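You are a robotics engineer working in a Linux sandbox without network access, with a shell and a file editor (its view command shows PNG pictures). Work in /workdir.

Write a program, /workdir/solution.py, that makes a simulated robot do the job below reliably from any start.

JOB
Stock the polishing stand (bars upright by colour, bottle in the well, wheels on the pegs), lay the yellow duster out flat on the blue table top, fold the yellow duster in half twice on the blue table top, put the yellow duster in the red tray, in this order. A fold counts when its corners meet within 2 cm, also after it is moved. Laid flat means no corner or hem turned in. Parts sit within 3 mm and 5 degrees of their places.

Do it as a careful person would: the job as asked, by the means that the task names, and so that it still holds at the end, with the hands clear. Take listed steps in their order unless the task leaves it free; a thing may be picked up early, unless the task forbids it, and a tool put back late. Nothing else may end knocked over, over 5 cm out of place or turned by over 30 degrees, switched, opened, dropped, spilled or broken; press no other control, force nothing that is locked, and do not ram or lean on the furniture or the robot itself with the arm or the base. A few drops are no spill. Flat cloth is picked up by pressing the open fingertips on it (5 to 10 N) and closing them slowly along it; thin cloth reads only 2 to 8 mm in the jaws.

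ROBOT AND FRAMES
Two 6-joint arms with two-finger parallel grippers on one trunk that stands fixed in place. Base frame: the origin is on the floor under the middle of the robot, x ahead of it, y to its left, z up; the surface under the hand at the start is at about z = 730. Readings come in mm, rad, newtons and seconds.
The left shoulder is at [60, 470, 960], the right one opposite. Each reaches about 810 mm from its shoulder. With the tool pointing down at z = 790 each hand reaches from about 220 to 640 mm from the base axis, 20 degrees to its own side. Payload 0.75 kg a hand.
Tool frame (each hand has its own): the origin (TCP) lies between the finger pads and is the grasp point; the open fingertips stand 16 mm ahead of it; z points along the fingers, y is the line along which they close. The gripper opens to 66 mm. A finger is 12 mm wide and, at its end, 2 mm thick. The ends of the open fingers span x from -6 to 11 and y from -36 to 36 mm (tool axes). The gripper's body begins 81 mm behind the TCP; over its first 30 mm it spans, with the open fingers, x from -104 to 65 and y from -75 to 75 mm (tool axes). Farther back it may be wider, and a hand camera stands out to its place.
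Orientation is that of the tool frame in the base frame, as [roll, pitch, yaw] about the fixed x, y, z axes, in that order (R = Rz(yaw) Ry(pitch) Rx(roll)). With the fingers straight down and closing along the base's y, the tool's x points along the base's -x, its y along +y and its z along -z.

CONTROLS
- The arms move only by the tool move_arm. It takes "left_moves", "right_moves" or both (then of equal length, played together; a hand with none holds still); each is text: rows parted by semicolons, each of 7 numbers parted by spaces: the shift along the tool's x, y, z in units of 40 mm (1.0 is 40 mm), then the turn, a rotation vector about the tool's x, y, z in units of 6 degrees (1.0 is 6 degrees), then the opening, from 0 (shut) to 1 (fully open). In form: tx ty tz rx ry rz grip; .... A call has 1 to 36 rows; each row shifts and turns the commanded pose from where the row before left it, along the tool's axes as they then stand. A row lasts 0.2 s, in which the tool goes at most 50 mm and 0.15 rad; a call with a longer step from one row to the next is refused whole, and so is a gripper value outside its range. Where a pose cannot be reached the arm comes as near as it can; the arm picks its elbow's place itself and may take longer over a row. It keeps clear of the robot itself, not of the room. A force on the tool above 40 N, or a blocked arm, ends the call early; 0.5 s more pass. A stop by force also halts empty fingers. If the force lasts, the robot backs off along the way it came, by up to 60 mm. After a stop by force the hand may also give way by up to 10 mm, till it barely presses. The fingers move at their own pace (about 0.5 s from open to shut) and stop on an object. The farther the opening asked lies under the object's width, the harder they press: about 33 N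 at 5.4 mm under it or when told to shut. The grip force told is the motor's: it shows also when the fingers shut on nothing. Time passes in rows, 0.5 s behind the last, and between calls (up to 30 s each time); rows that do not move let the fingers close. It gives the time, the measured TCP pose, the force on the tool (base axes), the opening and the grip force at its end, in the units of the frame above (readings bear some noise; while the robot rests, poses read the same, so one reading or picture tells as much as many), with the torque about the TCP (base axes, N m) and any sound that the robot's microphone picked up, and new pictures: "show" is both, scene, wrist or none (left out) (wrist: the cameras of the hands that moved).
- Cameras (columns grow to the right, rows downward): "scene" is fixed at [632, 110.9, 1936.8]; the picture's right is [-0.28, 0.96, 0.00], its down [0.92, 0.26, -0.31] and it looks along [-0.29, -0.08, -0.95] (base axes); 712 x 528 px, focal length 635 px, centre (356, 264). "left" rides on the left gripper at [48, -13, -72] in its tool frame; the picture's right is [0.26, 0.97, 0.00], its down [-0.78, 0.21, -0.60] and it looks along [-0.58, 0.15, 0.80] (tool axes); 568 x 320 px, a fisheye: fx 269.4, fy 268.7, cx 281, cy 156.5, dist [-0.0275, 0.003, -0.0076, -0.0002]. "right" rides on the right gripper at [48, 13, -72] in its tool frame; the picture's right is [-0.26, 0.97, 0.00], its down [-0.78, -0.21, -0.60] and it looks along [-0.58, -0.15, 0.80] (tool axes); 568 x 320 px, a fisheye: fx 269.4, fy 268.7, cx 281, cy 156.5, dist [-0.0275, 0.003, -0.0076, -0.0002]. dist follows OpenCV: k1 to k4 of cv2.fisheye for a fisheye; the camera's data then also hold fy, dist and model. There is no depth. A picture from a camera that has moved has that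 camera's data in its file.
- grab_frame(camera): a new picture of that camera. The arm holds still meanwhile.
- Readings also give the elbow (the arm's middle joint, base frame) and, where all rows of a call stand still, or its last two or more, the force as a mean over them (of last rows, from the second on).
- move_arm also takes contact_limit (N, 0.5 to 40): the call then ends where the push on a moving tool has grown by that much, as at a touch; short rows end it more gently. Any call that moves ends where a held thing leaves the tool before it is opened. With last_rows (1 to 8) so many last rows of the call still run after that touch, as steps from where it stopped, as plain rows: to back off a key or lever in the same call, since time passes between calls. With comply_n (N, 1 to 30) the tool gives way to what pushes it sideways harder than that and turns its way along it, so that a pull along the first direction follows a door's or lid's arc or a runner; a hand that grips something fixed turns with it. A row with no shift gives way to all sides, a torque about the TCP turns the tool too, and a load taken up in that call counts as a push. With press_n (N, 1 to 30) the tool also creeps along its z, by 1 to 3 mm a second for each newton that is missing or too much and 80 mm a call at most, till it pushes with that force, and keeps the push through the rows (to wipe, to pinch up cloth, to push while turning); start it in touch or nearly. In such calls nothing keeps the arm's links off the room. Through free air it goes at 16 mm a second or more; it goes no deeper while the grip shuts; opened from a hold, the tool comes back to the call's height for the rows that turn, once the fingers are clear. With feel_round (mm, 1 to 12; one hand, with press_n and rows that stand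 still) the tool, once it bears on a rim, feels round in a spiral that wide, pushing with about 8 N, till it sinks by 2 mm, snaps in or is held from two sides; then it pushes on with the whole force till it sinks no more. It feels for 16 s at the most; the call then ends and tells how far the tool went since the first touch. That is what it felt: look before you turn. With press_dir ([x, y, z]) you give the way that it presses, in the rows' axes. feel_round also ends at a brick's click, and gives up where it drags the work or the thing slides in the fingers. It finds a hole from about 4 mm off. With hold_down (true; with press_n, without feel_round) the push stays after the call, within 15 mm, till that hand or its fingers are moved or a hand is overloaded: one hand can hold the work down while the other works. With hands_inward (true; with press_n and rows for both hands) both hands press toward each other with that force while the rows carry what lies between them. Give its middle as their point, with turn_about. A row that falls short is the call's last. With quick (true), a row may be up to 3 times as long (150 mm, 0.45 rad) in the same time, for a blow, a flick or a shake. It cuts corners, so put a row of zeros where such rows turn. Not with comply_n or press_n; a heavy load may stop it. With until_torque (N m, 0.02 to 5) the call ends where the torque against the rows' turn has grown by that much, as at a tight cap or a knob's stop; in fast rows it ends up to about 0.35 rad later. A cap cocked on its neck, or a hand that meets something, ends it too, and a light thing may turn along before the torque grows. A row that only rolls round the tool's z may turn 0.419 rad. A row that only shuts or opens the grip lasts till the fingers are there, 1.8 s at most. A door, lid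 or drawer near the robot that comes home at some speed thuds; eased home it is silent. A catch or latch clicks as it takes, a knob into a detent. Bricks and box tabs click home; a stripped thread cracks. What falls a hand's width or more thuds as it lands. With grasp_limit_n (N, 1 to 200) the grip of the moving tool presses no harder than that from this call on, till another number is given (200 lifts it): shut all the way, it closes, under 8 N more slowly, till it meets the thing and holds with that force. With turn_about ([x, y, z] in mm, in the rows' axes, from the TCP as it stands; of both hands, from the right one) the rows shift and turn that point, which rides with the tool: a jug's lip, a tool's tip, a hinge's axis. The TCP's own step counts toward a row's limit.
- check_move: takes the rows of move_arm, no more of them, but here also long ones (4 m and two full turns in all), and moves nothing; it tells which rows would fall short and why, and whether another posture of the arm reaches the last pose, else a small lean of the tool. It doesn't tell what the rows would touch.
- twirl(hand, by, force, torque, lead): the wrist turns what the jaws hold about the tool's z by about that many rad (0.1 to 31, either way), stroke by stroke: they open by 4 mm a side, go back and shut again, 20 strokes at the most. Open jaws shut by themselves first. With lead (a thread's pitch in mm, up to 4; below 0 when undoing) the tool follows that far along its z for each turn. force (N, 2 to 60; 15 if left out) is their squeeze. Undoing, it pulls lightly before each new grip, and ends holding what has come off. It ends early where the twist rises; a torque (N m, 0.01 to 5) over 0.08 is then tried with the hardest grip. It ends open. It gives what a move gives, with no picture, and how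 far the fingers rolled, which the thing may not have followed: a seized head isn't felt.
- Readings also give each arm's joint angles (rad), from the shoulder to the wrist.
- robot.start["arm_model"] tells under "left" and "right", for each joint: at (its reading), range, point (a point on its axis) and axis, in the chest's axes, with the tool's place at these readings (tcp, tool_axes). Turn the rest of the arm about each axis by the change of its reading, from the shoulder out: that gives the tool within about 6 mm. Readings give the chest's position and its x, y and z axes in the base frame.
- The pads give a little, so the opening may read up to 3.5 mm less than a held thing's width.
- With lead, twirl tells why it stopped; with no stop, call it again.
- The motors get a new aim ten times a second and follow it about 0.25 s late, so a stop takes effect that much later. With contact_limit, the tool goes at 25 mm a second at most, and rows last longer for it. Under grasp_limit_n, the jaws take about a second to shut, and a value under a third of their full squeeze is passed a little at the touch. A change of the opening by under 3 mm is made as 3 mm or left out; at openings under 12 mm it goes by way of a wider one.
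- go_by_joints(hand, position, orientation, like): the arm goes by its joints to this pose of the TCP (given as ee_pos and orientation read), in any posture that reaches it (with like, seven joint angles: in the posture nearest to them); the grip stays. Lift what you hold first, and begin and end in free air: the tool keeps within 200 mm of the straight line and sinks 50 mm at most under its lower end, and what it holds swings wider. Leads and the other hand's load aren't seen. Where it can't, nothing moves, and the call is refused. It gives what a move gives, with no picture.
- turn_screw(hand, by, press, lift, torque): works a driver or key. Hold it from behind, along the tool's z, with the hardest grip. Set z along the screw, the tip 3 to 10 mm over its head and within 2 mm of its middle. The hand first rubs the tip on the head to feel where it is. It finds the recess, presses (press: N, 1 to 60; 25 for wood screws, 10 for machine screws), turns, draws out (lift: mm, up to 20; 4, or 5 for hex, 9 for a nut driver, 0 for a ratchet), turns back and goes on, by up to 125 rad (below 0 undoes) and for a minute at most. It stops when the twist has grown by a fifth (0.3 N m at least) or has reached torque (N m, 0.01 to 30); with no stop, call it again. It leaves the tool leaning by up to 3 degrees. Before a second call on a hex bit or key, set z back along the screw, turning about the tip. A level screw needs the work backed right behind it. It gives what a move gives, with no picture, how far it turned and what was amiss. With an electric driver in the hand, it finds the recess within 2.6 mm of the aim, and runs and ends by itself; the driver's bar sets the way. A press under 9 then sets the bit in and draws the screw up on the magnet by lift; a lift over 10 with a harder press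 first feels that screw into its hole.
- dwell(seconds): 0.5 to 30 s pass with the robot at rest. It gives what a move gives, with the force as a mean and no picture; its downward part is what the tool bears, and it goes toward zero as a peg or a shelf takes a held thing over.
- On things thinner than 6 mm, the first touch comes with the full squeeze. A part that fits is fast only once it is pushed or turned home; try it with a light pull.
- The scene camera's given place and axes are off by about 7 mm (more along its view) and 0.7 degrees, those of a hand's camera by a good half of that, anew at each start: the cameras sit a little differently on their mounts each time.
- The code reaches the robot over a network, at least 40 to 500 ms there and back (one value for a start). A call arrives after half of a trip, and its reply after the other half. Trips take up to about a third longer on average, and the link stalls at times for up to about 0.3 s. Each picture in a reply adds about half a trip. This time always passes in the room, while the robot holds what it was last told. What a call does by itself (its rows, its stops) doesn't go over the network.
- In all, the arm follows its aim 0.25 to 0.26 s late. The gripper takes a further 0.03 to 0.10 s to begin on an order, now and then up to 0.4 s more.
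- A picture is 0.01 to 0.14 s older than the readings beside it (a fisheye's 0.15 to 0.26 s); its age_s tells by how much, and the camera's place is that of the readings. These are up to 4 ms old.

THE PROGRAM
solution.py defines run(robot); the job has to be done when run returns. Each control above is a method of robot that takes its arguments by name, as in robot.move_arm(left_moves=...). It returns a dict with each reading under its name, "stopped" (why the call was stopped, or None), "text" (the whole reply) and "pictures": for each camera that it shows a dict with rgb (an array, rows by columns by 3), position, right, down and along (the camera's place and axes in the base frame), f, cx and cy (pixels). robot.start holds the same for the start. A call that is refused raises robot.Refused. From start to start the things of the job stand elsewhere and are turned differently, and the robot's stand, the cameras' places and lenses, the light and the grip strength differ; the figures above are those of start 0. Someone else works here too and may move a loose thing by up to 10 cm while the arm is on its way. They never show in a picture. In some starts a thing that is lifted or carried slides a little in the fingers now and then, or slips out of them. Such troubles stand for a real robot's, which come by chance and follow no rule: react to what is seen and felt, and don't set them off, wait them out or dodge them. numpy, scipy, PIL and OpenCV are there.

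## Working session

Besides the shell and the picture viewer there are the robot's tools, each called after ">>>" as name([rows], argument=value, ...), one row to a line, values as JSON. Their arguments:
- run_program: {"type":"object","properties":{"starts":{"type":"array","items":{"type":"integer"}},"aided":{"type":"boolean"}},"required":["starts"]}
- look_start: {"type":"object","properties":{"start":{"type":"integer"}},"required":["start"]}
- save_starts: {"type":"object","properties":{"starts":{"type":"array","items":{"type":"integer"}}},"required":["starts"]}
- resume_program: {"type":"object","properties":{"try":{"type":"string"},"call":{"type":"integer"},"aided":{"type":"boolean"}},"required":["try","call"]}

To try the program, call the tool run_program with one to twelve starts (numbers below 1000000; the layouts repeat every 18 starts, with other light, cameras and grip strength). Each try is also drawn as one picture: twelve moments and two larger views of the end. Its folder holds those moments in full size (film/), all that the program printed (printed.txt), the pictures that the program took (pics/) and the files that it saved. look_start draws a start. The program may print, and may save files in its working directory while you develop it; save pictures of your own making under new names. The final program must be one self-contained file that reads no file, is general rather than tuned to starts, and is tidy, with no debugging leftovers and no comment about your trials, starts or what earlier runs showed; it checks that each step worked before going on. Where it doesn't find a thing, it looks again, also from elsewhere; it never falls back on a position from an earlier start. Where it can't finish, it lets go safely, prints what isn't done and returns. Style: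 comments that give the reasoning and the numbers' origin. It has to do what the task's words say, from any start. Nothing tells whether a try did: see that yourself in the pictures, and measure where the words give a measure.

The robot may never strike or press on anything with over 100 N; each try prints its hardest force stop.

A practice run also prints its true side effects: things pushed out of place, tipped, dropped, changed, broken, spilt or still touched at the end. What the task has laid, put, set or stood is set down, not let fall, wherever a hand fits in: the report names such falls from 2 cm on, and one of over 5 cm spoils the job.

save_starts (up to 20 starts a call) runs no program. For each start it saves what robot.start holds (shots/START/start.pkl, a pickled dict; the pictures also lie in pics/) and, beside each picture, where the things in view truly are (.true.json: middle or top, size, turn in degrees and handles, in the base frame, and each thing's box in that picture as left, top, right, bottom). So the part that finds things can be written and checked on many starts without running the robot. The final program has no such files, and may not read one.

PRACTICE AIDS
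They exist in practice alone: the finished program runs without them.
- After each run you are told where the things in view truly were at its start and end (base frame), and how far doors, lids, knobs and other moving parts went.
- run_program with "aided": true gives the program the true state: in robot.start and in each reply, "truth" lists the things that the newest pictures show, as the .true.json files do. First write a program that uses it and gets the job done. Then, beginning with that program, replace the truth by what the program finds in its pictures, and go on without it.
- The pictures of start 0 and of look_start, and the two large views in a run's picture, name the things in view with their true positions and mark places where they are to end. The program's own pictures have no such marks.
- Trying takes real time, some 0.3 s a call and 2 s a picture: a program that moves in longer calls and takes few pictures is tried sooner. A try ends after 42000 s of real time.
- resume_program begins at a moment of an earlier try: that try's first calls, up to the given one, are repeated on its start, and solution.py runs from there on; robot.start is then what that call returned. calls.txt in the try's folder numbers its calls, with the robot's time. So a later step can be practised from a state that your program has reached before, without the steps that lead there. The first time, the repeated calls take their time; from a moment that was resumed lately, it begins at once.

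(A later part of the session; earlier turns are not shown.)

```bash
cd /workdir && cat src/30_world.py dev/debug.py dev/off.py build.py
```

```text
# ---------------------------------------------------------------- the fixed things and calibration

# The stand in its own frame (middle of the plate, on the table), measured in close pictures of it.
PLATE_HALF, PLATE_TOP, RACK_TOP, PEG_TOP = (62.0, 130.0), 6.0, 24.5, 36.0
RACK = (11.3, 62.3, -70.5, 130.4)
POCKETS = [(36.7, 28.0 + 60.1 * k) for k in (-1, 0, 1)]
TAG_X, TAG_HALF = (13.7, 21.4), 17.0
WELL, WELL_RADIUS = (35.0, -100.0), 23.0
PEGS = [(-25.0, 85.2 * k) for k in (1, 0, -1)]


def stand_edges():
    (x, y), z = PLATE_HALF, PLATE_TOP
    edges = [edge_line((-x, -y, z), (-x, y, z), (1, 0, 0), RED),
             edge_line((-x, -y, z), (10, -y, z), (0, 1, 0), RED),
             edge_line((-x, y, z), (5, y, z), (0, -1, 0), RED),
             edge_box(*RACK, RACK_TOP, RED, 1),
             edge_ring((*WELL, RACK_TOP - 0.6), WELL_RADIUS, RED, 1),
             edge_ring((WELL[0] - 0.2, WELL[1], RACK_TOP - 0.6), 16.8, RED, -1)]
    for px, py in POCKETS:
        edges.append(edge_box(*TAG_X, py - TAG_HALF, py + TAG_HALF, RACK_TOP, (0.5, 0.2, 0.3), -1, 2.5))
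        # The far wall's chamfer is bright, so that edge shows 1.6 mm short of the opening's.
        edges.append(edge_box(px - 12.6, px + 10.7, py - 19.0, py + 19.0, RACK_TOP, GREEN, -1))
    return np.vstack(edges)


def table_edges():
    """The near edge and both ends of the blue top; the far edge lies in the wall's shade."""
    x, y = TABLE_HALF - 0.7             # the rim is a little rounded
    return np.vstack([edge_line((-x, -y, 0), (-x, y, 0), (1, 0, 0), BLUISH, 10),
                      edge_line((-x, -y, 0), (x, -y, 0), (0, 1, 0), BLUE, 10),
                      edge_line((-x, y, 0), (x, y, 0), (0, -1, 0), BLUE, 10)])


def fingertip_edges(width):
    """The outline of both fingertips as the hand camera sees it, in the tool frame."""
    edges = []
    for side in (-1, 1):
        near, far = np.array([8.2, side * width / 2, TIP]), np.array([-1.4, side * width / 2, TIP])
        edges += [edge_line(near, far, (0, -side, 0), BLUE, 0.8),
                  edge_line(near + (0, side * 0.5, 0), near + (1.4, side * 9.0, -14), (0, 0, 1), BLUE, 1.2),
                  edge_line(far, far + (-2.1, 0, -14), (0, -side, 0), BLUE, 1.2)]
    return np.vstack(edges)


STAND_EDGES, TABLE_EDGES = stand_edges(), table_edges()


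def finger_bodies(width):
    """Corner points of two convex bodies that hold the fingers, in the tool frame."""
    return [np.array([(x, side * (width / 2 + y), z) for z, xs, ys in
                      ((TIP, (-2, 9), (0, 2)), (-35, (-11, 16), (0, 36)), (-62, (-16, 24), (0, 46)))
                      for x in xs for y in ys]) for side in (-1, 1)]


def box_points(x0, x1, y0, y1, z0, z1):
    return np.array(list(itertools.product((x0, x1), (y0, y1), (z0, z1))), float)


def arm_bodies(arm):
    """Corner points of convex bodies that hold an arm, in the base frame."""
    elbow, wrist = arm.joints_at(arm.q)
    cube, pose = box_points(-55, 55, -55, 55, -55, 55), arm.pose
    return [np.vstack([cube + arm.shoulder, cube + elbow]), np.vstack([cube + elbow, cube + wrist]),
            pose(box_points(-115, 70, -80, 80, -200, -60)), *(pose(body) for body in finger_bodies(arm.width))]


class World(Mover):
    """The robot with what its cameras have learnt about its own errors and the fixed things.

    The joints' readings are off by a constant angle each, and every camera sits a little off its
    given place. All of these are fitted together to the edges of the stand and of the table.
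    """

    # How far each unknown may be expected to be off: a little over what the robot's description gives.
    SPREAD = {"scene": [6.0] * 3 + [0.7 * DEG] * 3, "stand": [50.0, 50.0, 0.2], "table": [50.0, 50.0, 0.2]}
    for hand in ("left", "right"):
        SPREAD[hand] = [0.7 * DEG] * 3 + [3 * DEG] * 3
        SPREAD[hand + " mount"] = [3.0] * 3 + [0.3 * DEG] * 3

    def __init__(self, robot):
        super().__init__(robot)
        self.errors = {name: np.zeros(len(spread)) for name, spread in self.SPREAD.items()}
        pictures = robot.start["pictures"]
        self.given = {"scene": given_pose(pictures["scene"])}
        for arm in self.arms:
            self.given[arm.name] = arm.read_pose.inv() * given_pose(pictures[arm.name])
        self.sightings, self.references = [], {}

    def mount(self, arm, errors=None):
        """The hand camera in the tool frame."""
        error = (errors or self.errors)[arm.name + " mount"]
        return self.given[arm.name].moved(error[:3], error[3:])

    def camera_pose(self, arm, read_q, errors):
        if arm is None:
            return self.given["scene"].moved(errors["scene"][:3], errors["scene"][3:])
        return arm.forward(read_q + errors[arm.name]) * self.mount(arm, errors)

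    def thing_pose(self, name, errors=None):
        return on_table(*(self.given[name] + (errors or self.errors)[name]))

    @property
    def stand(self):
        return self.thing_pose("stand")

    @property
    def table(self):
        return self.thing_pose("table")

    def look(self, arm=None):
        """A new picture from an arm's camera, or from the scene camera."""
        name = arm.name if arm else "scene"
        picture = self.robot.grab_frame(camera=name)["pictures"][name]
        read_q = arm.read_q if arm else None
        view = View(picture, self.camera_pose(arm, read_q, self.errors))
        view.arm, view.read_q = arm, read_q
        if arm:
            rows, columns = np.indices(view.clear.shape)
            view.clear = np.hypot(columns - view.lens.centre[0], rows - view.lens.centre[1]) < 265   # the lens's rim
            view.in_lens = view.clear
            for body in finger_bodies(arm.width):
                view.cover(arm.pose(body), 3)
        else:
            for body in arm_bodies(self.left) + arm_bodies(self.right):
                view.cover(body, 0)
            view.cover(box_points(-240, PLATFORM_X, -590, 590, PLATFORM_Z - 60, PLATFORM_Z), 0)
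        if name not in self.references:
            spots = view.lift(mask_pixels(np.ones_like(view.clear)), 0).reshape(*view.clear.shape, 3)
            self.references[name] = view.table_chroma(self.over_table(spots, -10))
        view.reference = self.references[name]
        return view

    def over_table(self, points, margin=0.0):
        """Which points lie over the blue top, widened by `margin`; till that is found, right ahead."""
        if "table" not in self.given:
            return (np.abs(points[..., :2] - (450, 100)) < (200, 400)).all(-1)
        return (np.abs(self.table.inv()(points)[..., :2]) < TABLE_HALF + margin).all(-1)

    def seen_from(self, view, thing, errors=None):
        """The camera's pose in a thing's frame."""
        errors = errors or self.errors
        if thing == "fingers":
            return self.mount(view.arm, errors)
        return self.thing_pose(thing, errors).inv() * self.camera_pose(view.arm, view.read_q, errors)

    def adjust(self, scale=0.6):
        """Fit all errors to all sightings."""
        names = list(self.SPREAD)
        spread = np.concatenate([self.SPREAD[name] for name in names])
        cuts = np.cumsum([len(self.SPREAD[name]) for name in names])[:-1]

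        def residuals(x):
            errors = dict(zip(names, np.split(x, cuts)))
            # Neighbouring samples share their errors, so each counts for less than its own 0.3 px.
            return np.concatenate([x / spread] + [
                softened(matches.misses(self.seen_from(matches.view, thing, errors)), scale) * 0.7
                for thing, matches in self.sightings])

        x = least_squares(residuals, np.concatenate([self.errors[name] for name in names]),
                          x_scale=spread, max_nfev=12).x
        self.errors = dict(zip(names, np.split(x, cuts)))
        for arm in self.arms:
            arm.offset = self.errors[arm.name]

    def sight_stand(self, view, search):
        """Match the stand's edges, from a camera whose direction may be `search` off. True if found."""
        guess = self.seen_from(view, "stand")
        steps = np.arange(-search, search + 1e-6, 0.8 * DEG) if search else [0.0]
        rolls = (-3 * DEG, 0.0, 3 * DEG) if search else [0.0]
        trials = [guess * Pose(R=rot(turn)) for turn in itertools.product(steps, steps, rolls)]
        trials.sort(key=lambda pose: -edge_score(view, pose, STAND_EDGES[::2]))
        fits = []
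        for trial in trials[:4]:
            x, hits, sought = fit_edges(view, STAND_EDGES, lambda x: trial.moved(x[:3], x[3:]),
                                        [10.0] * 3 + [0.05] * 3, (6, 4, 3, 2))
            fits.append((hits, sought, trial.moved(x[:3], x[3:])))
        hits, sought, pose = max(fits, key=lambda fit: fit[0])
        note("stand seen", view.arm.name, hits, sought)
        if hits < max(50, 0.5 * sought):
            return False
        self.sightings.append(("stand", Matches(view, pose, STAND_EDGES, 2)))
        return True

    def sight_fingers(self, view):
        """Match the fingertips' outline, which ties the camera's mount to the jaws. True if found."""
        bare = View.__new__(View)
        bare.__dict__.update(view.__dict__, clear=view.in_lens)
        edges, guess = fingertip_edges(view.arm.width), self.given[view.arm.name]
        trials = [guess.moved((x, y, 0)) for x in range(-7, 8) for y in range(-7, 8)]
        trial = max(trials, key=lambda pose: edge_score(bare, pose, edges))
        x, hits, sought = fit_edges(bare, edges, trial.moved, [3.0] * 3, (4, 3, 2))
        note("fingers seen", view.arm.name, hits, sought, trial.moved(x).p - guess.p)
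        if hits < 0.6 * sought:
            return False
        self.sightings.append(("fingers", Matches(bare, trial.moved(x), edges, 2)))
        return True

    def sight_table(self, view, reach):
        matches = Matches(view, self.seen_from(view, "table"), TABLE_EDGES, reach)
        self.sightings.append(("table", matches))

    def park(self, *arms):
        """Beside the shoulders the hands hide nothing of the table from above."""
        paths = {}
        for arm in arms or self.arms:
            outward = np.sign(arm.shoulder[1])
            goal = Pose(arm.shoulder + (215, outward * 170, 10), hand_turn(outward * 20 * DEG))
            if norm(arm.pose.p - goal.p) > 40:
                paths[arm] = arm.swing(goal)
        if paths:
            self.play(paths)

    def find_table_and_stand(self, view):
        """First places of both in the scene camera's picture. True if they are found."""
        def best_of(edges, trials, blur):
            return max(trials, key=lambda t: edge_score(view, on_table(*t).inv() * view.pose, edges, blur))

        blue = blobs((norm(view.chroma - view.reference) < 0.09) & view.clear, 5000)
        if not blue:
            return False
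        spots = view.lift(mask_pixels(grown(blue[0], -2)), 0)[:, :2]
        middle = np.percentile(spots, (1, 99), axis=0).mean(0)
        trials = itertools.product(middle[0] + np.arange(-60, 61, 10), middle[1] + np.arange(-100, 101, 10),
                                   np.arange(-8, 9, 2) * DEG)
        self.given["table"] = np.array(best_of(TABLE_EDGES[::2], trials, 3.0))

        spots = view.lift(mask_pixels(np.ones_like(view.clear)), 0).reshape(*view.clear.shape, 3)
        grey = blobs(grown(grown(view.painted("grey") & self.over_table(spots, -15), -2), 2), 1500)
        if not grey:
            return False
        middle = np.median(view.lift(mask_pixels(grey[0]), 12), 0)
        trials = itertools.product(middle[0] + np.arange(-18, 19, 6), middle[1] + np.arange(-18, 19, 6),
                                   np.arange(-180, 180, 4) * DEG)
        self.given["stand"] = np.array(best_of(STAND_EDGES[::3], trials, 2.0))
        for reach in (6, 4, 2, 2):
            self.sightings = [("stand", Matches(view, self.seen_from(view, "stand"), STAND_EDGES, reach))]
            self.sight_table(view, 2 * reach)
            self.adjust(reach / 4)
        matches = self.sightings[0][1]
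        note("scene stand", matches.hits(self.seen_from(view, "stand")), matches.sought, self.stand.p, self.table.p)
        return matches.hits(self.seen_from(view, "stand")) > 0.45 * matches.sought

    def viewpoint(self, arm, target, yaw, lean, lowest=150.0):
        """The nearest pose in reach whose camera has `target` in the free part of its picture."""
        R = hand_turn(yaw, lean)
        sight = R @ unit(np.array([-0.4, -0.08 * np.sign(self.given[arm.name].p[1]), 0.92]))
        for distance in range(150, 560, 20):
            pose = Pose(target - distance * sight - R @ self.given[arm.name].p, R)
            if (pose.p[2] > TABLE_Z + lowest and arm.room(pose) > 0.03 and pose.p[0] > PLATFORM_X + 60
                    and pose.p[0] < self.table.p[0] + TABLE_HALF[0] - 150):
                return pose
        return None

    def calibrate(self):
        self.park()
        if not any(self.find_table_and_stand(self.look()) for _ in range(3)):
            raise Failed("the stand and the table were not found")
        # Views of the stand that differ in heading and lean separate the joints' errors;
        # views along the table's edges carry the fit into the rest of the left arm's work space.
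        plans = {self.right: [(0, 0), (50, 10), (-45, 0), (80, 25), (10, -20), (25, 30)],
                 self.left: [(-55, 20), (-85, 30), (-30, 35), (-110, 20), (-65, 40)]}
        for arm, turns in plans.items():
            views, seen, tips = [], 0, 0
            for yaw, lean in turns:
                pose = self.viewpoint(arm, self.stand.p, yaw * DEG, lean * DEG)
                if pose is None or seen == 4:
                    continue
                self.play({arm: arm.swing(pose)})
                views.append(self.look(arm))
                tips += tips < 2 and self.sight_fingers(views[-1])
                if self.sight_stand(views[-1], 2.4 * DEG if seen else 8.8 * DEG):
                    seen += 1
                    self.adjust()
            if not seen:
                raise Failed("the %s hand's camera did not find the stand" % arm.name)
            for spot, yaw in (((-170, -50), -130), ((-150, 330), 70)) if arm is self.left else (((-170, -250), 120),):
                pose = self.viewpoint(arm, self.table((*spot, 0)), yaw * DEG, 0.0)
                if pose is not None:
                    self.play({arm: arm.swing(pose)})
                    views.append(self.look(arm))
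                    tips += tips < 3 and self.sight_fingers(views[-1])
            self.park(arm)
            earlier = list(self.sightings)
            for reach in (8, 4, 2):
                self.sightings = list(earlier)
                for view in views:
                    self.sight_table(view, reach)
                self.adjust(max(0.6, reach / 4))


def note(*words):
    pass
import pickle, time, traceback
np.set_printoptions(suppress=True, precision=1, linewidth=220)
_OUT = open('out.txt', 'w')
_STATE = {'n': 0, 't': 0, 'log': [], 'w0': time.time()}
def note(*words):
    print('[%d %.0fs %.0fw]' % (_STATE['n'], _STATE['t'], time.time() - _STATE['w0']), *[('%.2f' % w if isinstance(w, float) else w) for w in words], file=_OUT, flush=True)
class Spy:
    def __init__(s, robot): s.r = robot; s.start = robot.start; s.Refused = robot.Refused; s.truth = robot.start.get('truth')
    def __getattr__(s, name):
        def call(**k):
            r = getattr(s.r, name)(**k); _STATE['n'] += 1; _STATE['t'] = r.get('time', _STATE['t'])
            if r.get('truth'): s.truth = r['truth']
            s.last = r
            if r.get('stopped'): note('STOP', r['stopped'][:110])
            ex = [l for l in r['text'].split('\n') if not l.startswith(('time', 'left_', 'right_', 'chest', 'left joints', 'right joints', 'taken', 'stopped'))]
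            if ex: note('TEXT', ' / '.join(ex)[:200])
            return r
        return call
_look = World.look
def _spy_look(self, arm=None):
    v = _look(self, arm)
    d = dict(rgb=v.rgb.astype(np.uint8), lens=v.lens.__dict__, p=v.pose.p, R=v.pose.R, clear=np.packbits(v.clear), ref=v.reference, name=arm.name if arm else 'scene',
             truth=getattr(self.robot, 'truth', None), hands={a.name: (a.pose.p, a.pose.R, a.width) for a in self.arms}, given={k: self.given[k] + self.errors[k] for k in ('stand', 'table') if k in self.given})
    pickle.dump(d, open('v%03d.pkl' % _STATE['n'], 'wb'))
    v.number = _STATE['n']
    return v
World.look = _spy_look
def save_world(w, f='world.pkl'):
    pickle.dump(dict(errors=w.errors, given={k: (v.p, v.R) if isinstance(v, Pose) else v for k, v in w.given.items()}, refs=w.references), open(f, 'wb'))
from lib import *
import lib,pickle,glob,sys
sys.path.insert(0,'/workdir')
from mont import mont
np.set_printoptions(suppress=True,precision=1,linewidth=220)
def load(f):
    d=pickle.load(open(f,'rb'));L=d['lens']
    pic=dict(rgb=d['rgb'],f=L['focal'][0],fy=L['focal'][1],cx=L['centre'][0],cy=L['centre'][1],dist=L['dist'])
    v=View(pic,Pose(d['p'],d['R']));v.clear=np.unpackbits(d['clear'])[:v.clear.size].reshape(v.clear.shape)>0;v.reference=d['ref'];v.d=d;v.name=d['name'];v.truth=d['truth']
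    v.hands={k:Pose(p,R) for k,(p,R,w) in d['hands'].items()}
    return v
def img(v,s=1): return cv2.resize(v.rgb.astype(np.uint8),None,fx=s,fy=s,interpolation=cv2.INTER_CUBIC)
def dots(im,px,s=1,c=(255,0,255),r=1):
    for u in np.atleast_2d(px):
        if abs(u).max()<5000: cv2.circle(im,tuple(((u+.5)*s-.5).round().astype(int).tolist()),r,c,-1)
    return im
def show(ims,cols=2,s=1,labels=None,out='/workdir/v/a.png'): mont(ims,cols,s,out,labels)
import sys,glob
parts=sorted(glob.glob('/workdir/src/*.py'))
txt='\n\n'.join(open(p).read().strip('\n')+'\n' for p in parts)
if len(sys.argv)>1:
    txt+='\n\n'+open('/workdir/dev/debug.py').read()+'\n\n'+open(sys.argv[1]).read()
open('/workdir/solution.py','w').write(txt)
open('/workdir/dev/lib.py','w').write('\n\n'.join(open(p).read() for p in parts))
```

```bash
cd /workdir && cat dev/main_cal.py mont.py zoom.py; ls runs runs/005_start0 | head -80; cat runs/005_start0/out.txt; cat shots/0/pics/000_scene.true.json | head -c 3000
```

```text
def run(robot):
    w = World(Spy(robot))
    w.calibrate()
    save_world(w)
    for k, v in w.errors.items(): note(k, np.r_[v[:3], np.degrees(v[3:])] if 'mount' in k or k == 'scene' else np.degrees(v) if len(v) == 6 else v)
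    note('stand', w.stand.p, w.stand.yaw / DEG, 'table', w.table.p, w.table.yaw / DEG, [t['top'] for t in w.robot.start['truth'] if t['name'] == 'blue table top'])
    note([(t[:2], m.hits(w.seen_from(m.view, t)), m.sought) for t, m in w.sightings])
    for arm, spots in ((w.right, [(-200, -30), (-190, -140)]), (w.left, [(-170, 100), (-140, 150)])):
        for s in spots:
            g = Pose(w.table((*s, 140)), hand_turn(np.arctan2(*(w.table((*s, 0)) - arm.shoulder)[1::-1]), 15 * DEG))
            w.play({arm: arm.swing(g)}); e = [arm.pose.p - g.p]
            for i in range(3): w.play({arm: [g]}); e.append(arm.pose.p - g.p)
            g = g.raised(-25); w.go(arm, g, speed=10); e.append(arm.pose.p - g.p)
            g = g.raised(-10); w.go(arm, g, speed=10); e.append(arm.pose.p - g.p)
            g = g.raised(35); w.go(arm, g, speed=10); e.append(arm.pose.p - g.p)
            note(arm.name, *e)
        v = w.look(arm); w.park(arm)
import sys,cv2,numpy as np
def mont(ims,cols=2,scale=1.,out='v/a.png',labels=None):
    ims=[cv2.imread(i) if isinstance(i,str) else np.ascontiguousarray(i[:,:,::-1]) for i in ims]
    h=max(i.shape[0] for i in ims);w=max(i.shape[1] for i in ims)
    rows=-(-len(ims)//cols);H,W=int(h*scale),int(w*scale)
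    m=np.zeros((rows*H,cols*W,3),np.uint8)
    for k,i in enumerate(ims):
        i=cv2.resize(i,None,fx=scale,fy=scale,interpolation=cv2.INTER_CUBIC if scale>1 else cv2.INTER_AREA)[:H,:W].copy()
        if labels: cv2.putText(i,str(labels[k]),(3,14),0,.5,(255,0,255),1)
        m[k//cols*H:k//cols*H+i.shape[0],k%cols*W:k%cols*W+i.shape[1]]=i
    cv2.imwrite(out,m)
if __name__=='__main__':
    f=sys.argv[3:]
    mont(f,int(sys.argv[1]),float(sys.argv[2]),labels=[x.split('/')[-1][:-4] for x in f])
import sys,cv2,numpy as np
def zoom(f,x0,y0,x1,y1,s,grid=20):
    im=cv2.imread(f) if isinstance(f,str) else np.ascontiguousarray(f[:,:,::-1])
    z=cv2.resize(im[y0:y1,x0:x1],None,fx=s,fy=s,interpolation=cv2.INTER_CUBIC)
    if grid:
      for x in range(-(-x0//grid)*grid,x1,grid):
        X=int((x-x0+.5)*s);cv2.putText(z,str(x),(X-12,12),0,.4,(255,0,255),1)
        for y in range(-(-y0//grid)*grid,y1,grid):
            Y=int((y-y0+.5)*s);cv2.circle(z,(X,Y),1,(255,0,255),-1)
      for y in range(-(-y0//grid)*grid,y1,grid): cv2.putText(z,str(y),(0,int((y-y0+.5)*s)+4),0,.4,(255,0,255),1)
    return z
runs:
002_start1
003_start0
004_start0
005_start0
005_start11
005_start17
005_start5
006_start11
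006_start5

runs/005_start0:
calls.txt
film
film.png
out.txt
pics
printed.txt
solution.py
v002.pkl
v004.pkl
v006.pkl
v008.pkl
v010.pkl
v012.pkl
v015.pkl
v017.pkl
v019.pkl
v021.pkl
v023.pkl
v025.pkl
v041.pkl
v057.pkl
world.pkl
[2 4s 6w] scene stand 433 467 [ 543.1 -255.6  730. ] [506.7  45.1 730. ]
[4 10s 10w] fingers seen right 44 70 [-4.5 -0.1  0.1]
[4 10s 11w] stand seen right 306 338
[6 15s 14w] fingers seen right 53 70 [-4.5 -0.2  0.2]
[6 15s 14w] stand seen right 400 410
[8 20s 18w] stand seen right 380 390
[10 27s 23w] stand seen right 430 446
[12 31s 26w] fingers seen right 20 70 [-3.7  0.1 -3.5]
[15 44s 36w] fingers seen left 49 70 [ 3.8  2.2 -3.7]
[15 44s 36w] stand seen left 428 463
[17 48s 39w] fingers seen left 54 70 [ 3.8  2.2 -3.7]
[17 48s 39w] stand seen left 443 467
[19 52s 43w] stand seen left 301 416
[21 56s 47w] stand seen left 386 467
[23 62s 52w] fingers seen left 33 70 [0.8 4.9 2. ]
[25 70s 58w] fingers seen left 40 70 [ 4.2  2.4 -4.1]
[26 74s 62w] scene [  4.7  11.6 -18.   -0.6   0.8  -0.1]
[26 74s 62w] stand [-10.7   1.7  -0. ]
[26 74s 62w] table [-4.4 -5.1 -0. ]
[26 74s 62w] left [-0.7 -0.1  0.3  1.3 -0.1  0.5]
[26 74s 62w] left mount [ 5.   2.9 -3.4  0.3 -0.7  0.1]
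[26 74s 62w] right [-0.8  0.4 -0.4  1.3  1.9  1.1]
[26 74s 62w] right mount [-4.4  0.1 -0.1  0.2  0.1  0.1]
[26 74s 62w] stand [ 521.3 -232.4  730. ] -0.34 table [481.6  69.7 730. ] -0.27 [[493.0, 80.0, 730.0]]
[26 74s 62w] [('st', 408, 467), ('ta', 130, 176), ('fi', 43, 70), ('st', 306, 339), ('fi', 49, 70), ('st', 362, 410), ('st', 375, 390), ('st', 425, 446), ('ta', 19, 23), ('ta', 17, 19), ('ta', 50, 50), ('ta', 32, 64), ('ta', 60, 71), ('fi', 53, 70), ('st', 421, 463), ('fi', 56, 70), ('st', 440, 467), ('st', 306, 416), ('st', 397, 467), ('ta', 40, 46), ('ta', 48, 54), ('ta', 15, 32), ('ta', 44, 59), ('ta', 56, 67), ('ta', 17, 43)]
[33 90s 72w] right [-4.3 -5.6 -5.3] [ 3.   1.  -0.5] [-1.4  0.8 -0.1] [-1.1 -1.3 -0.6] [0.4 0.6 0.1] [ 0.6 -1.   0.7] [-0.3  1.4 -1.8]
[40 101s 78w] right [2.2 2.1 8.3] [-0.1 -1.4 -2.6] [-0.9 -1.1 -0.6] [-0.6  1.6  3.2] [ 0.6 -1.1 -2.2] [-0.7 -0.7  0.1] [-2.4  1.3 -0.9]
[49 120s 90w] left [-4.5  3.3 -1.7] [ 1.4 -0.3  0. ] [-0.5  0.3  0.6] [-0.7 -0.2 -1.1] [ 4.  -1.   2.5] [-1.   0.1  0.5] [-0.2 -1.3  0.9]
[56 130s 96w] left [ 1.3 -0.7  3. ] [-0.8 -1.1 -3.1] [1.7 0.2 2.3] [-1.5  0.6 -3.4] [ 0.1 -0.4 -1.3] [0.  0.7 1. ] [-0.3  0.2  1.7]
{"time_s": 0.0, "things": [{"name": "compound bar", "centre": [380.0, -221.0, 766.0], "size": [34.0, 22.0, 72.0], "yaw": -118.0, "tilt": 0, "foot_top_z": [730.0, 802.0], "box": [208, 274, 235, 302]}, {"name": "compound bar", "centre": [386.0, -277.0, 766.0], "size": [34.0, 22.0, 72.0], "yaw": 44.0, "tilt": 0, "foot_top_z": [730.0, 802.0], "box": [180, 268, 206, 298]}, {"name": "compound bar", "centre": [316.0, 28.0, 766.0], "size": [34.0, 22.0, 72.0], "yaw": 109.0, "tilt": 0, "foot_top_z": [730.0, 802.0], "box": [347, 281, 366, 302]}, {"name": "felt wheel", "centre": [332.0, -69.0, 739.0], "size": [50.0, 50.0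, 18.0], "yaw": 58.0, "tilt": 0, "foot_top_z": [730.0, 748.0], "box": [293, 276, 319, 303]}, {"name": "felt wheel", "centre": [305.0, -216.0, 739.0], "size": [50.0, 50.0, 18.0], "yaw": 76.0, "tilt": 0, "foot_top_z": [730.0, 748.0], "box": [226, 245, 253, 271]}, {"name": "felt wheel", "centre": [303.0, -331.0, 739.0], "size": [50.0, 50.0, 18.0], "yaw": 110.0, "tilt": 0, "foot_top_z": [730.0, 748.0], "box": [172, 229, 199, 254]}, {"name": "polish bottle", "centre": [433.0, -381.0, 770.0], "size": [32.0, 32.0, 80.0], "yaw": -48.0, "tilt": 0, "foot_top_z": [730.0, 810.0], "box": [121, 280, 148, 304]}, {"name": "yellow duster", "centre": [505.0, 97.0, 750.0], "corners": [[442.0, 60.0, 760.0], [508.0, -37.0, 733.0], [595.0, 180.0, 740.0], [557.0, 225.0, 731.0]], "top_z": 799.0, "own_corners": [[527.0, 59.0, 731.0], [508.0, -37.0, 733.0], [458.0, 104.0, 799.0], [561.0, 197.0, 731.0]], "lies_open": 0.3, "box": [295, 359, 425, 461]}, {"name": "blue table top", "top": [493.0, 80.0, 730.0], "size": [980.0, 465.0], "yaw": 90.0}, {"name": "red tray", "top": [450.0, 375.0, 734.0], "size": [200.0, 200.0], "yaw": 90.0}, {"name": "red tray", "centre": [450.0, 375.0, 742.0], "size": [210.0, 210.0, 25.0], "yaw": -90.0, "tilt": 0, "foot_top_z": [730.0, 755.0], "box": [449, 343, 584, 485]}]}
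```

View /workdir/start0/pics/000_scene.png

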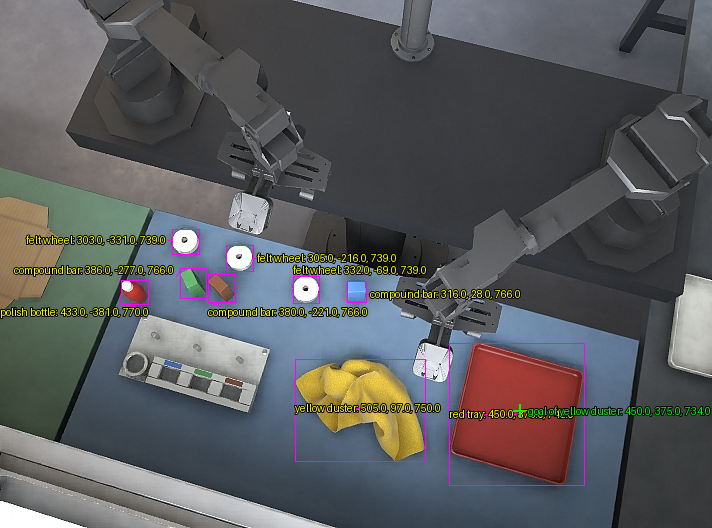

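```bash
cd /workdir && ls runs/005_start0/pics | head -50; cat runs/005_start0/pics/$(ls runs/005_start0/pics | grep json | sed -n 6p); head -12 runs/005_start0/calls.txt | cut -c1-200; cat runs/005_start{5,11,17}/out.txt | grep -v TEXT | cut -c1-220
```

```text
000_left.json
000_left.png
000_right.json
000_right.png
000_scene.json
000_scene.png
002_scene.json
002_scene.png
005_right.json
005_right.png
007_right.json
007_right.png
010_right.json
010_right.png
013_right.json
013_right.png
015_right.json
015_right.png
020_left.json
020_left.png
022_left.json
022_left.png
025_left.json
025_left.png
027_left.json
027_left.png
030_left.json
030_left.png
033_left.json
033_left.png
053_right.json
053_right.png
073_left.json
073_left.png
{"position": [417.2, -334.7, 957.7], "right": [-0.6117, 0.7898, 0.0452], "down": [0.5476, 0.3815, 0.7447], "along": [0.5709, 0.4803, -0.6658], "f": 269.4, "cx": 281.0, "cy": 156.5, "fy": 268.7, "dist": [-0.0275, 0.003, -0.0076, -0.0002], "model": "fisheye", "age_s": 0.22}1 4.4 s move_arm
2 4.8 s grab_frame
3 10.4 s move_arm
4 10.9 s grab_frame
5 14.8 s move_arm
6 15.3 s grab_frame
7 20.2 s move_arm
8 20.7 s grab_frame
9 26.8 s move_arm
10 27.2 s grab_frame
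11 30.8 s move_arm
12 31.3 s grab_frame
[2 4s 6w] scene stand 425 467 [ 468.3 -273.   730. ] [427.8  30.3 730. ]
[4 10s 10w] fingers seen right 49 70 [-0.4 -0.2 -3.2]
[4 10s 11w] stand seen right 325 340
[6 14s 14w] fingers seen right 55 70 [-0.4 -0.2 -3.4]
[6 14s 14w] stand seen right 381 409
[8 19s 18w] stand seen right 374 388
[10 25s 22w] stand seen right 427 447
[12 29s 25w] fingers seen right 29 70 [-1.3 -1.5 -0.6]
[15 41s 34w] fingers seen left 34 70 [-2.2  4.3 -1. ]
[15 41s 35w] stand seen left 424 459
[17 45s 38w] fingers seen left 35 70 [-2.1  4.2 -1.2]
[17 45s 38w] stand seen left 445 467
[19 49s 42w] fingers seen left 38 70 [-2.1  4.4 -0.8]
[19 49s 42w] stand seen left 317 429
[21 53s 45w] fingers seen left 36 70 [-2.2  4.2 -1.1]
[21 53s 45w] stand seen left 403 467
[23 57s 50w] fingers seen left 26 70 [-4.9  5.8  1.8]
[25 66s 55w] fingers seen left 17 70 [ 5.4  3.2 -1.7]
[26 69s 59w] scene [  1.5   5.1 -22.3  -0.5   0.4   0.8]
[26 69s 59w] stand [-0.6  7.5  0. ]
[26 69s 59w] table [-0.2 -6.1  0. ]
[26 69s 59w] left [-0.1  0.4  0.4  1.8  0.4  1.7]
[26 69s 59w] left mount [  2.1   0.6 -10.7  -0.7  -0.5   0. ]
[26 69s 59w] right [ 0.2  0.1  0.   2.2 -1.8 -5.4]
[26 69s 59w] right mount [-0.3  0.1 -3.4  0.2  0.1 -0. ]
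[26 69s 59w] stand [ 477.8 -272.   730. ] 1.05 table [431.2  28.9 730. ] 1.00 [[442.0, 30.0, 730.0]]
[26 69s 59w] [('st', 423, 467), ('ta', 145, 189), ('fi', 48, 70), ('st', 322, 340), ('fi', 53, 70), ('st', 374, 408), ('st', 375, 388), ('st', 424, 447), ('ta', 21, 21), ('ta', 16, 19), ('ta', 51, 51), ('ta', 31, 63), ('
[33 84s 68w] right [-2.7 -3.1 -5. ] [ 1.  -1.3 -2.1] [-0.4  0.9 -0.1] [-0.5  1.5  3.9] [ 1.9 -2.9 -1.6] [-0.9 -1.  -1.3] [-0.2  2.5  1.3]
[40 94s 74w] right [0.6 1.6 4.9] [-1.  -1.5 -5.1] [1.5 1.1 4.5] [ 0.  -0.1 -3.2] [-1.9 -0.5  0.2] [0.9 0.1 1. ] [ 1.8 -2.6  2.4]
[49 112s 84w] left [-2.2  5.  -0.3] [-0.3  1.  -1.5] [ 1.  -1.3  0.6] [-0.9 -2.5  4. ] [ 0.3  2.5 -4.5] [-1.3  1.1 -0.3] [ 1.7 -2.3  3. ]
[56 122s 90w] left [ 0.8 -1.3  2.4] [-1.6  1.  -5.7] [ 1.5 -1.2  3.5] [-0.5  1.8 -4.6] [-0.7 -1.7  2. ] [ 1.   1.3 -0.9] [-0.3 -2.3  4.1]
[2 4s 6w] scene stand 430 467 [ 484.3 -182.6  730. ] [441.7 118.2 730. ]
[4 10s 10w] fingers seen right 47 70 [ 3.1 -2.1 -0.8]
[4 10s 10w] stand seen right 312 328
[6 13s 13w] fingers seen right 59 70 [ 3.  -2.1 -0.8]
[6 13s 13w] stand seen right 409 420
[8 17s 17w] stand seen right 384 394
[10 23s 21w] stand seen right 432 450
[12 26s 23w] fingers seen right 31 70 [ 2.2 -3.1  1.3]
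[15 38s 32w] fingers seen left 28 70 [-2.4 -0.3  4.2]
[15 38s 32w] stand seen left 410 425
[17 41s 35w] fingers seen left 32 70 [-2.8 -1.1  4.4]
[17 41s 35w] stand seen left 441 458
[19 45s 38w] fingers seen left 40 70 [-3.2 -0.8  5.7]
[19 45s 39w] stand seen left 326 426
[21 48s 41w] fingers seen left 25 70 [ 3.8 -7.  -2.1]
[21 48s 42w] stand seen left 361 467
[23 52s 45w] fingers seen left 24 70 [ 0.1 -6.1 -0.4]
[25 60s 50w] fingers seen left 30 70 [ 0.6  1.6 -1.7]
[26 63s 54w] scene [-3.2 -3.2  5.   0.4  0.6  0.1]
[26 63s 54w] stand [-14.5   3.8   0. ]
[26 63s 54w] table [-15.2  -1.1   0. ]
[26 63s 54w] left [ 1.4 -0.1 -0.3 -4.3  0.7  2.6]
[26 63s 54w] left mount [ 1.2  1.2  3.4  0.4 -0.2  0. ]
[26 63s 54w] right [ 1.3  0.2  0.1 -2.3 -0.7 -1.3]
[26 63s 54w] right mount [ 2.9 -1.6 -0.8  0.2  0.1  0.1]
[26 63s 54w] stand [ 474.1 -176.6  730. ] 0.11 table [429.4 125.7 730. ] 0.42 [[442.0, 130.0, 730.0]]
[26 63s 54w] [('st', 431, 467), ('ta', 140, 157), ('fi', 47, 70), ('st', 241, 328), ('fi', 55, 70), ('st', 407, 420), ('st', 371, 394), ('st', 428, 450), ('ta', 16, 20), ('ta', 0, 19), ('ta', 49, 51), ('ta', 37, 68), ('t
[33 77s 63w] right [-0.8 -4.2 -5.6] [ 2.   0.4 -0.2] [-1.3  1.2 -0.2] [-1.7 -0.5  0. ] [ 3.1 -1.8  1.3] [-2.5 -0.1  0.4] [ 2.2  2.1 -0.7]
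[40 86s 68w] right [0.4 1.3 7. ] [-1.1 -1.3 -2.5] [ 0.2 -0.6 -1.5] [-0.6  1.9  3.1] [ 0.5 -2.  -1.6] [-0.7  0.2 -1.1] [-0.9  1.9  2.1]
[49 101s 77w] left [-2.4  4.7  0.3] [ 0.1 -0.6  0.2] [0.  0.1 0. ] [ 1.  -1.1  3. ] [-1.1  1.7 -2.4] [-2.1 -1.  -0.6] [ 3.3 -1.   3.6]
[56 109s 82w] left [-0.3  0.6  2.4] [-2.8  1.7 -4.9] [ 2.3 -1.8  3.2] [-0.5  0.5 -2.9] [-1.2 -1.6 -1.4] [-0.6  1.2  0.6] [ 2.4 -0.7  4. ]
[2 5s 6w] scene stand 436 467 [ 521.3 -109.5  730. ] [485.7 190.9 730. ]
[4 11s 11w] fingers seen right 32 70 [-1.9 -0.1 -2.9]
[4 11s 11w] stand seen right 320 333
[6 15s 14w] fingers seen right 46 70 [-2.4  2.8 -3.9]
[6 15s 14w] stand seen right 394 417
[8 18s 17w] fingers seen right 45 70 [-2.4  2.8 -3.6]
[8 18s 17w] stand seen right 422 447
[10 22s 20w] stand seen right 271 412
[12 27s 24w] fingers seen right 32 70 [-3.2 -0.5 -2.4]
[15 39s 33w] fingers seen left 50 70 [-1.3  1.9 -2.7]
[15 39s 33w] stand seen left 390 424
[17 42s 36w] fingers seen left 47 70 [-1.4  1.8 -2.9]
[17 42s 36w] stand seen left 418 452
[19 47s 40w] stand seen left 284 421
[21 50s 43w] stand seen left 348 467
[23 55s 48w] fingers seen left 30 70 [-2.   2.9 -0.6]
[25 63s 53w] fingers seen left 41 70 [-1.   2.1 -3.4]
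[26 66s 57w] scene [ 2.2 -0.1 -7.6  0.1 -0.3  0.5]
[26 66s 57w] stand [12.1  2.9  0. ]
[26 66s 57w] table [11.1 -9.5  0. ]
[26 66s 57w] left [ 1.2  0.2 -0.5 -3.6  0.1 -1.5]
[26 66s 57w] left mount [-0.8  2.2 -3.1  0.2 -0.1 -0.1]
[26 66s 57w] right [ 1.3  0.2 -0.1 -4.3 -0.8 -6. ]
[26 66s 57w] right mount [-1.6  2.3 -7.1  0.2  0.2 -0.2]
[26 66s 57w] stand [528.4 -82.3 730. ] 0.20 table [485.5 218.1 730. ] 0.25 [[493.0, 230.0, 730.0]]
[26 66s 57w] [('st', 432, 467), ('ta', 137, 181), ('st', 309, 333), ('fi', 46, 70), ('st', 385, 417), ('fi', 46, 70), ('st', 419, 447), ('st', 272, 412), ('ta', 7, 18), ('ta', 17, 20), ('ta', 33, 59), ('ta', 25, 25), ('t
[33 83s 66w] right [-19.2 -45.7 -15.1] [-13.4 -45.5 -10.2] [-12.9 -45.   -9.9] [-12.7 -44.2 -10.2] [-12.9 -38.6   0.6] [-15.  -39.6 -13.4] [-14.6 -36.3 -21.6]
[40 92s 71w] right [ -1.8  -1.  -11.3] [ 0.3 -0.6 -1.9] [ 0.6 -0.1  1. ] [-2.   0.1 -1.8] [ 0.7 -0.7  1.2] [-0.7 -0.7  0.2] [ 0.6  1.2 -1.3]
[49 109s 82w] left [-2.6  4.   1.5] [ 0.1 -0.  -0.3] [ 0.6 -0.8  0.2] [ 1.8 -1.1  5.1] [-1.4  1.1 -5.3] [-1.3 -0.3 -0. ] [0.  0.2 3.7]
[56 118s 87w] left [-1.1 -0.8 -5.3] [3.2 0.4 5.8] [-1.9 -0.8 -5.6] [0.7 0.5 3.9] [-0.5 -0.3 -3.4] [ 0.7 -0.   1.2] [ 0.5 -0.7  3.2]
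```

```bash
cd /workdir && python3 build.py && cat > dev/replay.py <<'EOF'
from off import *
import json,os
from PIL import Image
class Mock:
    class Refused(Exception): pass
    def __init__(s,start): s.start=pickle.load(open('/workdir/shots/%d/start.pkl'%start,'rb')); s.next=None
    def grab_frame(s,camera): return {'pictures':{camera:s.next}}
def pic(f):
    d=json.load(open(f[:-4]+'.json'));d['rgb']=np.array(Image.open(f).convert('RGB'));return d
def views(run,w):
    out=[]
    for f in sorted(glob.glob('/workdir/runs/%s/pics/*.png'%run)):
        n,name=os.path.basename(f)[:-4].split('_')
        if int(n)==0: continue
        p=pic(f);w.robot.next=p
        arm={'left':w.left,'right':w.right}.get(name)
        if arm:
            arm.read_pose=given_pose(p)*w.given[name].inv();arm.read_q=arm.solve(arm.read_pose)
        else:
            for a in w.arms:
                o=np.sign(a.shoulder[1]);a.read_pose=Pose(a.shoulder+(215,o*170,10),hand_turn(o*20*DEG));a.read_q=a.solve(a.read_pose)
        out.append(w.look(arm));out[-1].n=int(n)
    return out
EOF
cat > dev/t5.py <<'EOF'
from replay import *
ims=[]
for st in (0,5,11,17):
    w=World(Mock(st));V=views('005_start%d'%st,w)
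    W=pickle.load(open('/workdir/runs/005_start%d/world.pkl'%st,'rb'))
    w.errors=W['errors'];w.given['stand']=W['given']['stand'];w.given['table']=W['given']['table']
    # stand-only calibration
    w.sightings=[]
    for v in V[:13]:
        m=Matches(v,w.seen_from(v,'stand'),STAND_EDGES,3)
        if m.sought>200 and m.hits(w.seen_from(v,'stand'),1.5)>0.5*m.sought: w.sightings.append(('stand',m))
    w.adjust();w.adjust()
    T=[t['top'] for t in json.load(open('/workdir/shots/%d/pics/000_scene.true.json'%st))['things'] if t['name']=='blue table top'][0]
    print(st,T,w.stand.p,w.stand.yaw/DEG,len(w.sightings))
    for k, v in w.errors.items(): print('  ',k, np.r_[v[:3], np.degrees(v[3:])] if 'mount' in k or k == 'scene' else np.degrees(v) if len(v) == 6 else v)
    for v in V:
        v.pose=w.camera_pose(v.arm,v.read_q,w.errors)
        m=Matches(v,w.seen_from(v,'table'),TABLE_EDGES,8)
        if len(m.points)==0: continue
        P=v.lift(m.pixels,0)-T
        s=''
        for nm,sel,ax in (('near',m.points[:,0]<-231,0),('right',m.points[:,1]<-489,1),('left',m.points[:,1]>489,1)):
            if sel.sum()>5:
                c=np.polyfit(P[sel,1-ax],P[sel,ax],1)
                s+=' %s %.1f (n%d at %.0f sd %.1f slope %.2f)'%(nm,np.median(P[sel,ax]),sel.sum(),np.median(P[sel,1-ax]),np.std(P[sel,ax]),c[0]/DEG)
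        print('     ',v.n,v.arm.name if v.arm else 'scene',s)
EOF
cd dev && python3 t5.py
```

```text
0 [493.0, 80.0, 730.0] [ 519.7 -230.2  730. ] -0.3779519057692183 11
   scene [-1.7  1.4  1.9  0.2  0.4 -0.5]
   stand [-12.3   3.8  -0. ]
   table [-0.  0. -0.]
   left [-0.7 -0.1  0.1  1.2  0.1  0.5]
   left mount [ 6.2  2.7 -4.3  0.  -0.6 -0. ]
   right [-0.6  0.1 -0.   1.4  1.7  1.2]
   right mount [-3.8  0.7  0.7  0.2  0.2 -0. ]
      2 scene  near -245.6 (n97 at -5 sd 2.0 slope 0.41) right -498.8 (n46 at -7 sd 1.0 slope -0.20) left 498.0 (n29 at -43 sd 0.7 slope -0.43)
      5 right  right -497.6 (n22 at 3 sd 0.6 slope -0.27)
      7 right  right -499.8 (n20 at 122 sd 0.4 slope -0.32)
      10 right  near -246.5 (n17 at -407 sd 0.3 slope 0.30) right -496.7 (n35 at 48 sd 2.4 slope -0.15)
      13 right  near -246.8 (n18 at -256 sd 0.4 slope 0.39) right -500.4 (n13 at 156 sd 0.4 slope -0.60) left 406.1 (n33 at 41 sd 42.5 slope 21.37)
      15 right  near -246.6 (n62 at 65 sd 0.4 slope 0.12)
      20 left  near -246.7 (n17 at -406 sd 0.2 slope 0.08) right -494.8 (n29 at 77 sd 1.0 slope -0.38)
      22 left  near -245.1 (n21 at -318 sd 0.2 slope 0.08) right -491.3 (n28 at 81 sd 1.1 slope -0.17)
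      25 left  right -492.9 (n28 at -87 sd 1.8 slope -0.69)
      27 left  near -246.3 (n22 at -384 sd 0.4 slope -0.03) right -488.6 (n36 at 41 sd 7.5 slope -0.80)
      30 left  near -244.5 (n57 at -207 sd 0.3 slope -0.02) right -488.8 (n10 at 167 sd 6.6 slope -1.10)
      33 left  near -243.1 (n24 at 360 sd 0.5 slope 0.08) left 500.7 (n25 at -108 sd 0.3 slope 0.14)
      53 right  left 497.6 (n18 at 140 sd 34.8 slope 26.37)
      73 left  near -245.8 (n28 at -122 sd 0.4 slope 0.20)
5 [442.0, 30.0, 730.0] [ 480.5 -275.7  730. ] 0.3940246398921452 10
   scene [-0.3  0.8  0.5  0.1  0.   0. ]
   stand [2.  3.8 0. ]
   table [ 0.  0. -0.]
   left [ 0.2 -0.3  0.9  2.  -0.1  2.7]
   left mount [ 0.1  0.2 -4.9 -0.1  0.   0. ]
   right [-0.3 -0.   0.1  2.1 -1.9 -5.2]
   right mount [-0.5 -0.1 -2.9  0.3  0.  -0.1]
      2 scene  near -238.5 (n97 at 5 sd 2.5 slope -0.50) right -494.1 (n46 at -10 sd 1.0 slope 0.43) left 502.6 (n46 at -11 sd 1.8 slope 0.70)
      5 right  right -493.8 (n20 at -30 sd 0.4 slope 0.33)
      7 right  right -494.0 (n11 at 165 sd 0.1 slope 0.00)
      10 right  near -232.5 (n15 at -401 sd 0.3 slope -0.34) right -492.6 (n33 at 55 sd 0.9 slope 0.34)
      13 right  near -234.9 (n21 at -248 sd 0.4 slope -0.16) left 478.9 (n27 at 82 sd 45.5 slope 23.41)
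      15 right  near -237.5 (n68 at 7 sd 1.4 slope -0.40)
      20 left  near -234.7 (n18 at -388 sd 0.4 slope -0.40) right -491.0 (n29 at 76 sd 6.3 slope -0.34)
      22 left  near -231.8 (n22 at -323 sd 0.5 slope -0.21) right -488.4 (n28 at 79 sd 0.8 slope 0.01)
      25 left  right -492.7 (n32 at -76 sd 2.7 slope 1.00)
      27 left  near -234.0 (n21 at -370 sd 0.8 slope -0.68) right -485.8 (n34 at 49 sd 12.2 slope -0.27)
      30 left  near -236.3 (n55 at -202 sd 0.9 slope -0.29) right -489.4 (n8 at -199 sd 1.9 slope -0.54)
      33 left  near -242.4 (n24 at 370 sd 0.3 slope -0.20) left 493.8 (n26 at -109 sd 0.5 slope 0.38)
      53 right  near -238.4 (n12 at -50 sd 0.5 slope -0.65) left 499.0 (n14 at 149 sd 5.9 slope -3.35)
      72 left  near -239.9 (n18 at -39 sd 0.4 slope -0.29) right -475.0 (n13 at 135 sd 19.7 slope -5.31)
11 [442.0, 130.0, 730.0] [ 477.2 -174.   730. ] -0.23086416388189707 11
   scene [-1.5  3.6  3.4  0.2  0.4 -0.3]
   stand [-11.4   6.5  -0. ]
   table [-0.  0.  0.]
   left [ 1.8 -0.6  0.1 -4.4  0.6  3.4]
   left mount [ 3.   3.8  7.8  0.6 -0.1 -0. ]
   right [ 1.3  0.  -0.7 -2.4 -0.2 -0.8]
   right mount [ 3.7  0.2  5.3  0.5  0.1 -0. ]
      2 scene  near -238.3 (n97 at -4 sd 0.8 slope 0.15) right -491.8 (n45 at 8 sd 4.2 slope -0.17)
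      5 right  right -490.1 (n19 at -22 sd 2.5 slope 0.10)
      7 right  right -492.6 (n20 at 131 sd 0.6 slope 0.11)
      10 right  near -237.4 (n17 at -405 sd 0.4 slope -0.37) right -489.9 (n34 at 61 sd 0.7 slope 0.24)
      13 right  near -236.5 (n20 at -244 sd 0.3 slope -0.20) right -493.5 (n13 at 165 sd 0.2 slope 0.12) left 420.5 (n32 at 57 sd 50.2 slope 25.02)
      15 right  near -242.0 (n45 at 96 sd 1.1 slope -0.45)
      20 left  near -237.9 (n10 at -442 sd 0.3 slope -0.29) right -489.0 (n30 at 80 sd 0.5 slope 0.15)
      22 left  near -237.6 (n22 at -343 sd 0.3 slope 0.14) right -484.6 (n29 at 85 sd 8.2 slope 0.88)
      25 left  right -486.7 (n32 at -49 sd 1.4 slope -0.55)
      27 left  near -234.9 (n23 at -376 sd 0.6 slope -0.32) right -482.3 (n34 at 59 sd 11.7 slope -0.12)
      30 left  near -235.3 (n51 at -236 sd 1.2 slope -0.43) right -471.6 (n10 at 167 sd 3.0 slope 0.94)
      33 left  left 501.5 (n24 at -103 sd 1.1 slope 0.86)
      52 right  left 533.7 (n22 at 138 sd 38.1 slope 8.04)
      72 left  near -243.4 (n9 at -231 sd 0.1 slope 0.07)
17 [493.0, 230.0, 730.0] [527.8 -81.6 730. ] 0.005362274304082243 12
   scene [ 1.2 -0.8 -4.   0.2 -0.4  0.3]
   stand [11.4  3.7  0. ]
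   table [-0. -0.  0.]
   left [ 1.2  0.1 -0.4 -3.6  0.  -1.3]
   left mount [ 0.5  2.7 -2.5  0.2 -0.1 -0. ]
   right [ 1.5  0.4 -0.5 -4.3 -0.5 -5.8]
   right mount [-0.5  2.3 -6.5  0.2  0.1 -0.1]
      2 scene  near -239.4 (n96 at -7 sd 0.4 slope -0.03) right -501.0 (n45 at -14 sd 0.6 slope -0.10) left 498.3 (n42 at 0 sd 0.5 slope 0.19)
      5 right  right -499.5 (n14 at 12 sd 0.4 slope 0.17)
      7 right  right -500.4 (n16 at 131 sd 0.2 slope 0.06)
      10 right  near -239.1 (n21 at -258 sd 0.3 slope -0.17) right -500.9 (n6 at 178 sd 0.1 slope -0.40) left 410.3 (n31 at 40 sd 42.2 slope 21.37)
      12 right  right -498.0 (n26 at 43 sd 0.2 slope 0.09)
      15 right  near -239.6 (n42 at 64 sd 0.4 slope -0.13)
      20 left  right -496.4 (n31 at 57 sd 1.4 slope -0.05)
      22 left  near -236.2 (n24 at -358 sd 0.4 slope -0.20) right -493.5 (n26 at 80 sd 1.3 slope 0.23)
      25 left  right -495.8 (n27 at -71 sd 0.4 slope 0.08)
      27 left  near -237.7 (n20 at -379 sd 0.4 slope -0.31) right -490.3 (n36 at 30 sd 6.8 slope -0.37)
      30 left  near -238.8 (n31 at -324 sd 0.3 slope -0.10) right -492.4 (n7 at -211 sd 10.5 slope -17.05)
      33 left  near -242.0 (n9 at 366 sd 0.3 slope -0.34) left 500.8 (n27 at -110 sd 0.5 slope 0.31)
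      53 right  left 490.3 (n28 at 33 sd 32.8 slope -1.97)
      73 left  left 501.2 (n22 at 88 sd 0.9 slope 0.25)
```

```bash
cd /workdir && sed -i 's/TABLE_HALF = np.array(\[232.5, 490.0\])/TABLE_HALF = np.array([240.0, 500.0])/' src/00_head.py && python3 build.py && cat > dev/t6.py <<'EOF'
from replay import *
ims=[]
for st,ns in ((0,(7,22)),(5,(7,22)),(11,(7,22))):
    w=World(Mock(st));V=views('005_start%d'%st,w)
    for v in V:
        if v.n not in ns: continue
        v.clear=v.in_lens
        edges, guess = fingertip_edges(65.9), w.given[v.arm.name]
        trials = [guess.moved((x, y, 0)) for x in range(-7, 8) for y in range(-7, 8)]
        trial = max(trials, key=lambda pose: edge_score(v, pose, edges))
        x, hits, sought = fit_edges(v, edges, trial.moved, [3.0] * 3, (4, 3, 2))
        print(st,v.n,hits,sought,trial.moved(x).p-guess.p)
        s=4;im=img(v,s);px=v.project(edges[:,:3],trial.moved(x));dots(im,px,s)
        a=px[:35].mean(0).astype(int);b=px[35:].mean(0).astype(int)
        for c in (a,b): ims.append(im[(c[1]-35)*s:(c[1]+40)*s,(c[0]-40)*s:(c[0]+40)*s])
show(ims,4)
EOF
cd dev && python3 t6.py
```

```text
0 7 53 70 [-4.5 -0.2  0.2]
0 22 54 70 [ 3.8  2.2 -3.7]
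5 7 56 70 [-0.4 -0.3 -3.2]
5 22 36 70 [-2.2  4.2 -1.1]
11 7 59 70 [ 3.  -2.1 -0.8]
11 22 32 70 [-2.8 -1.1  4.4]
```

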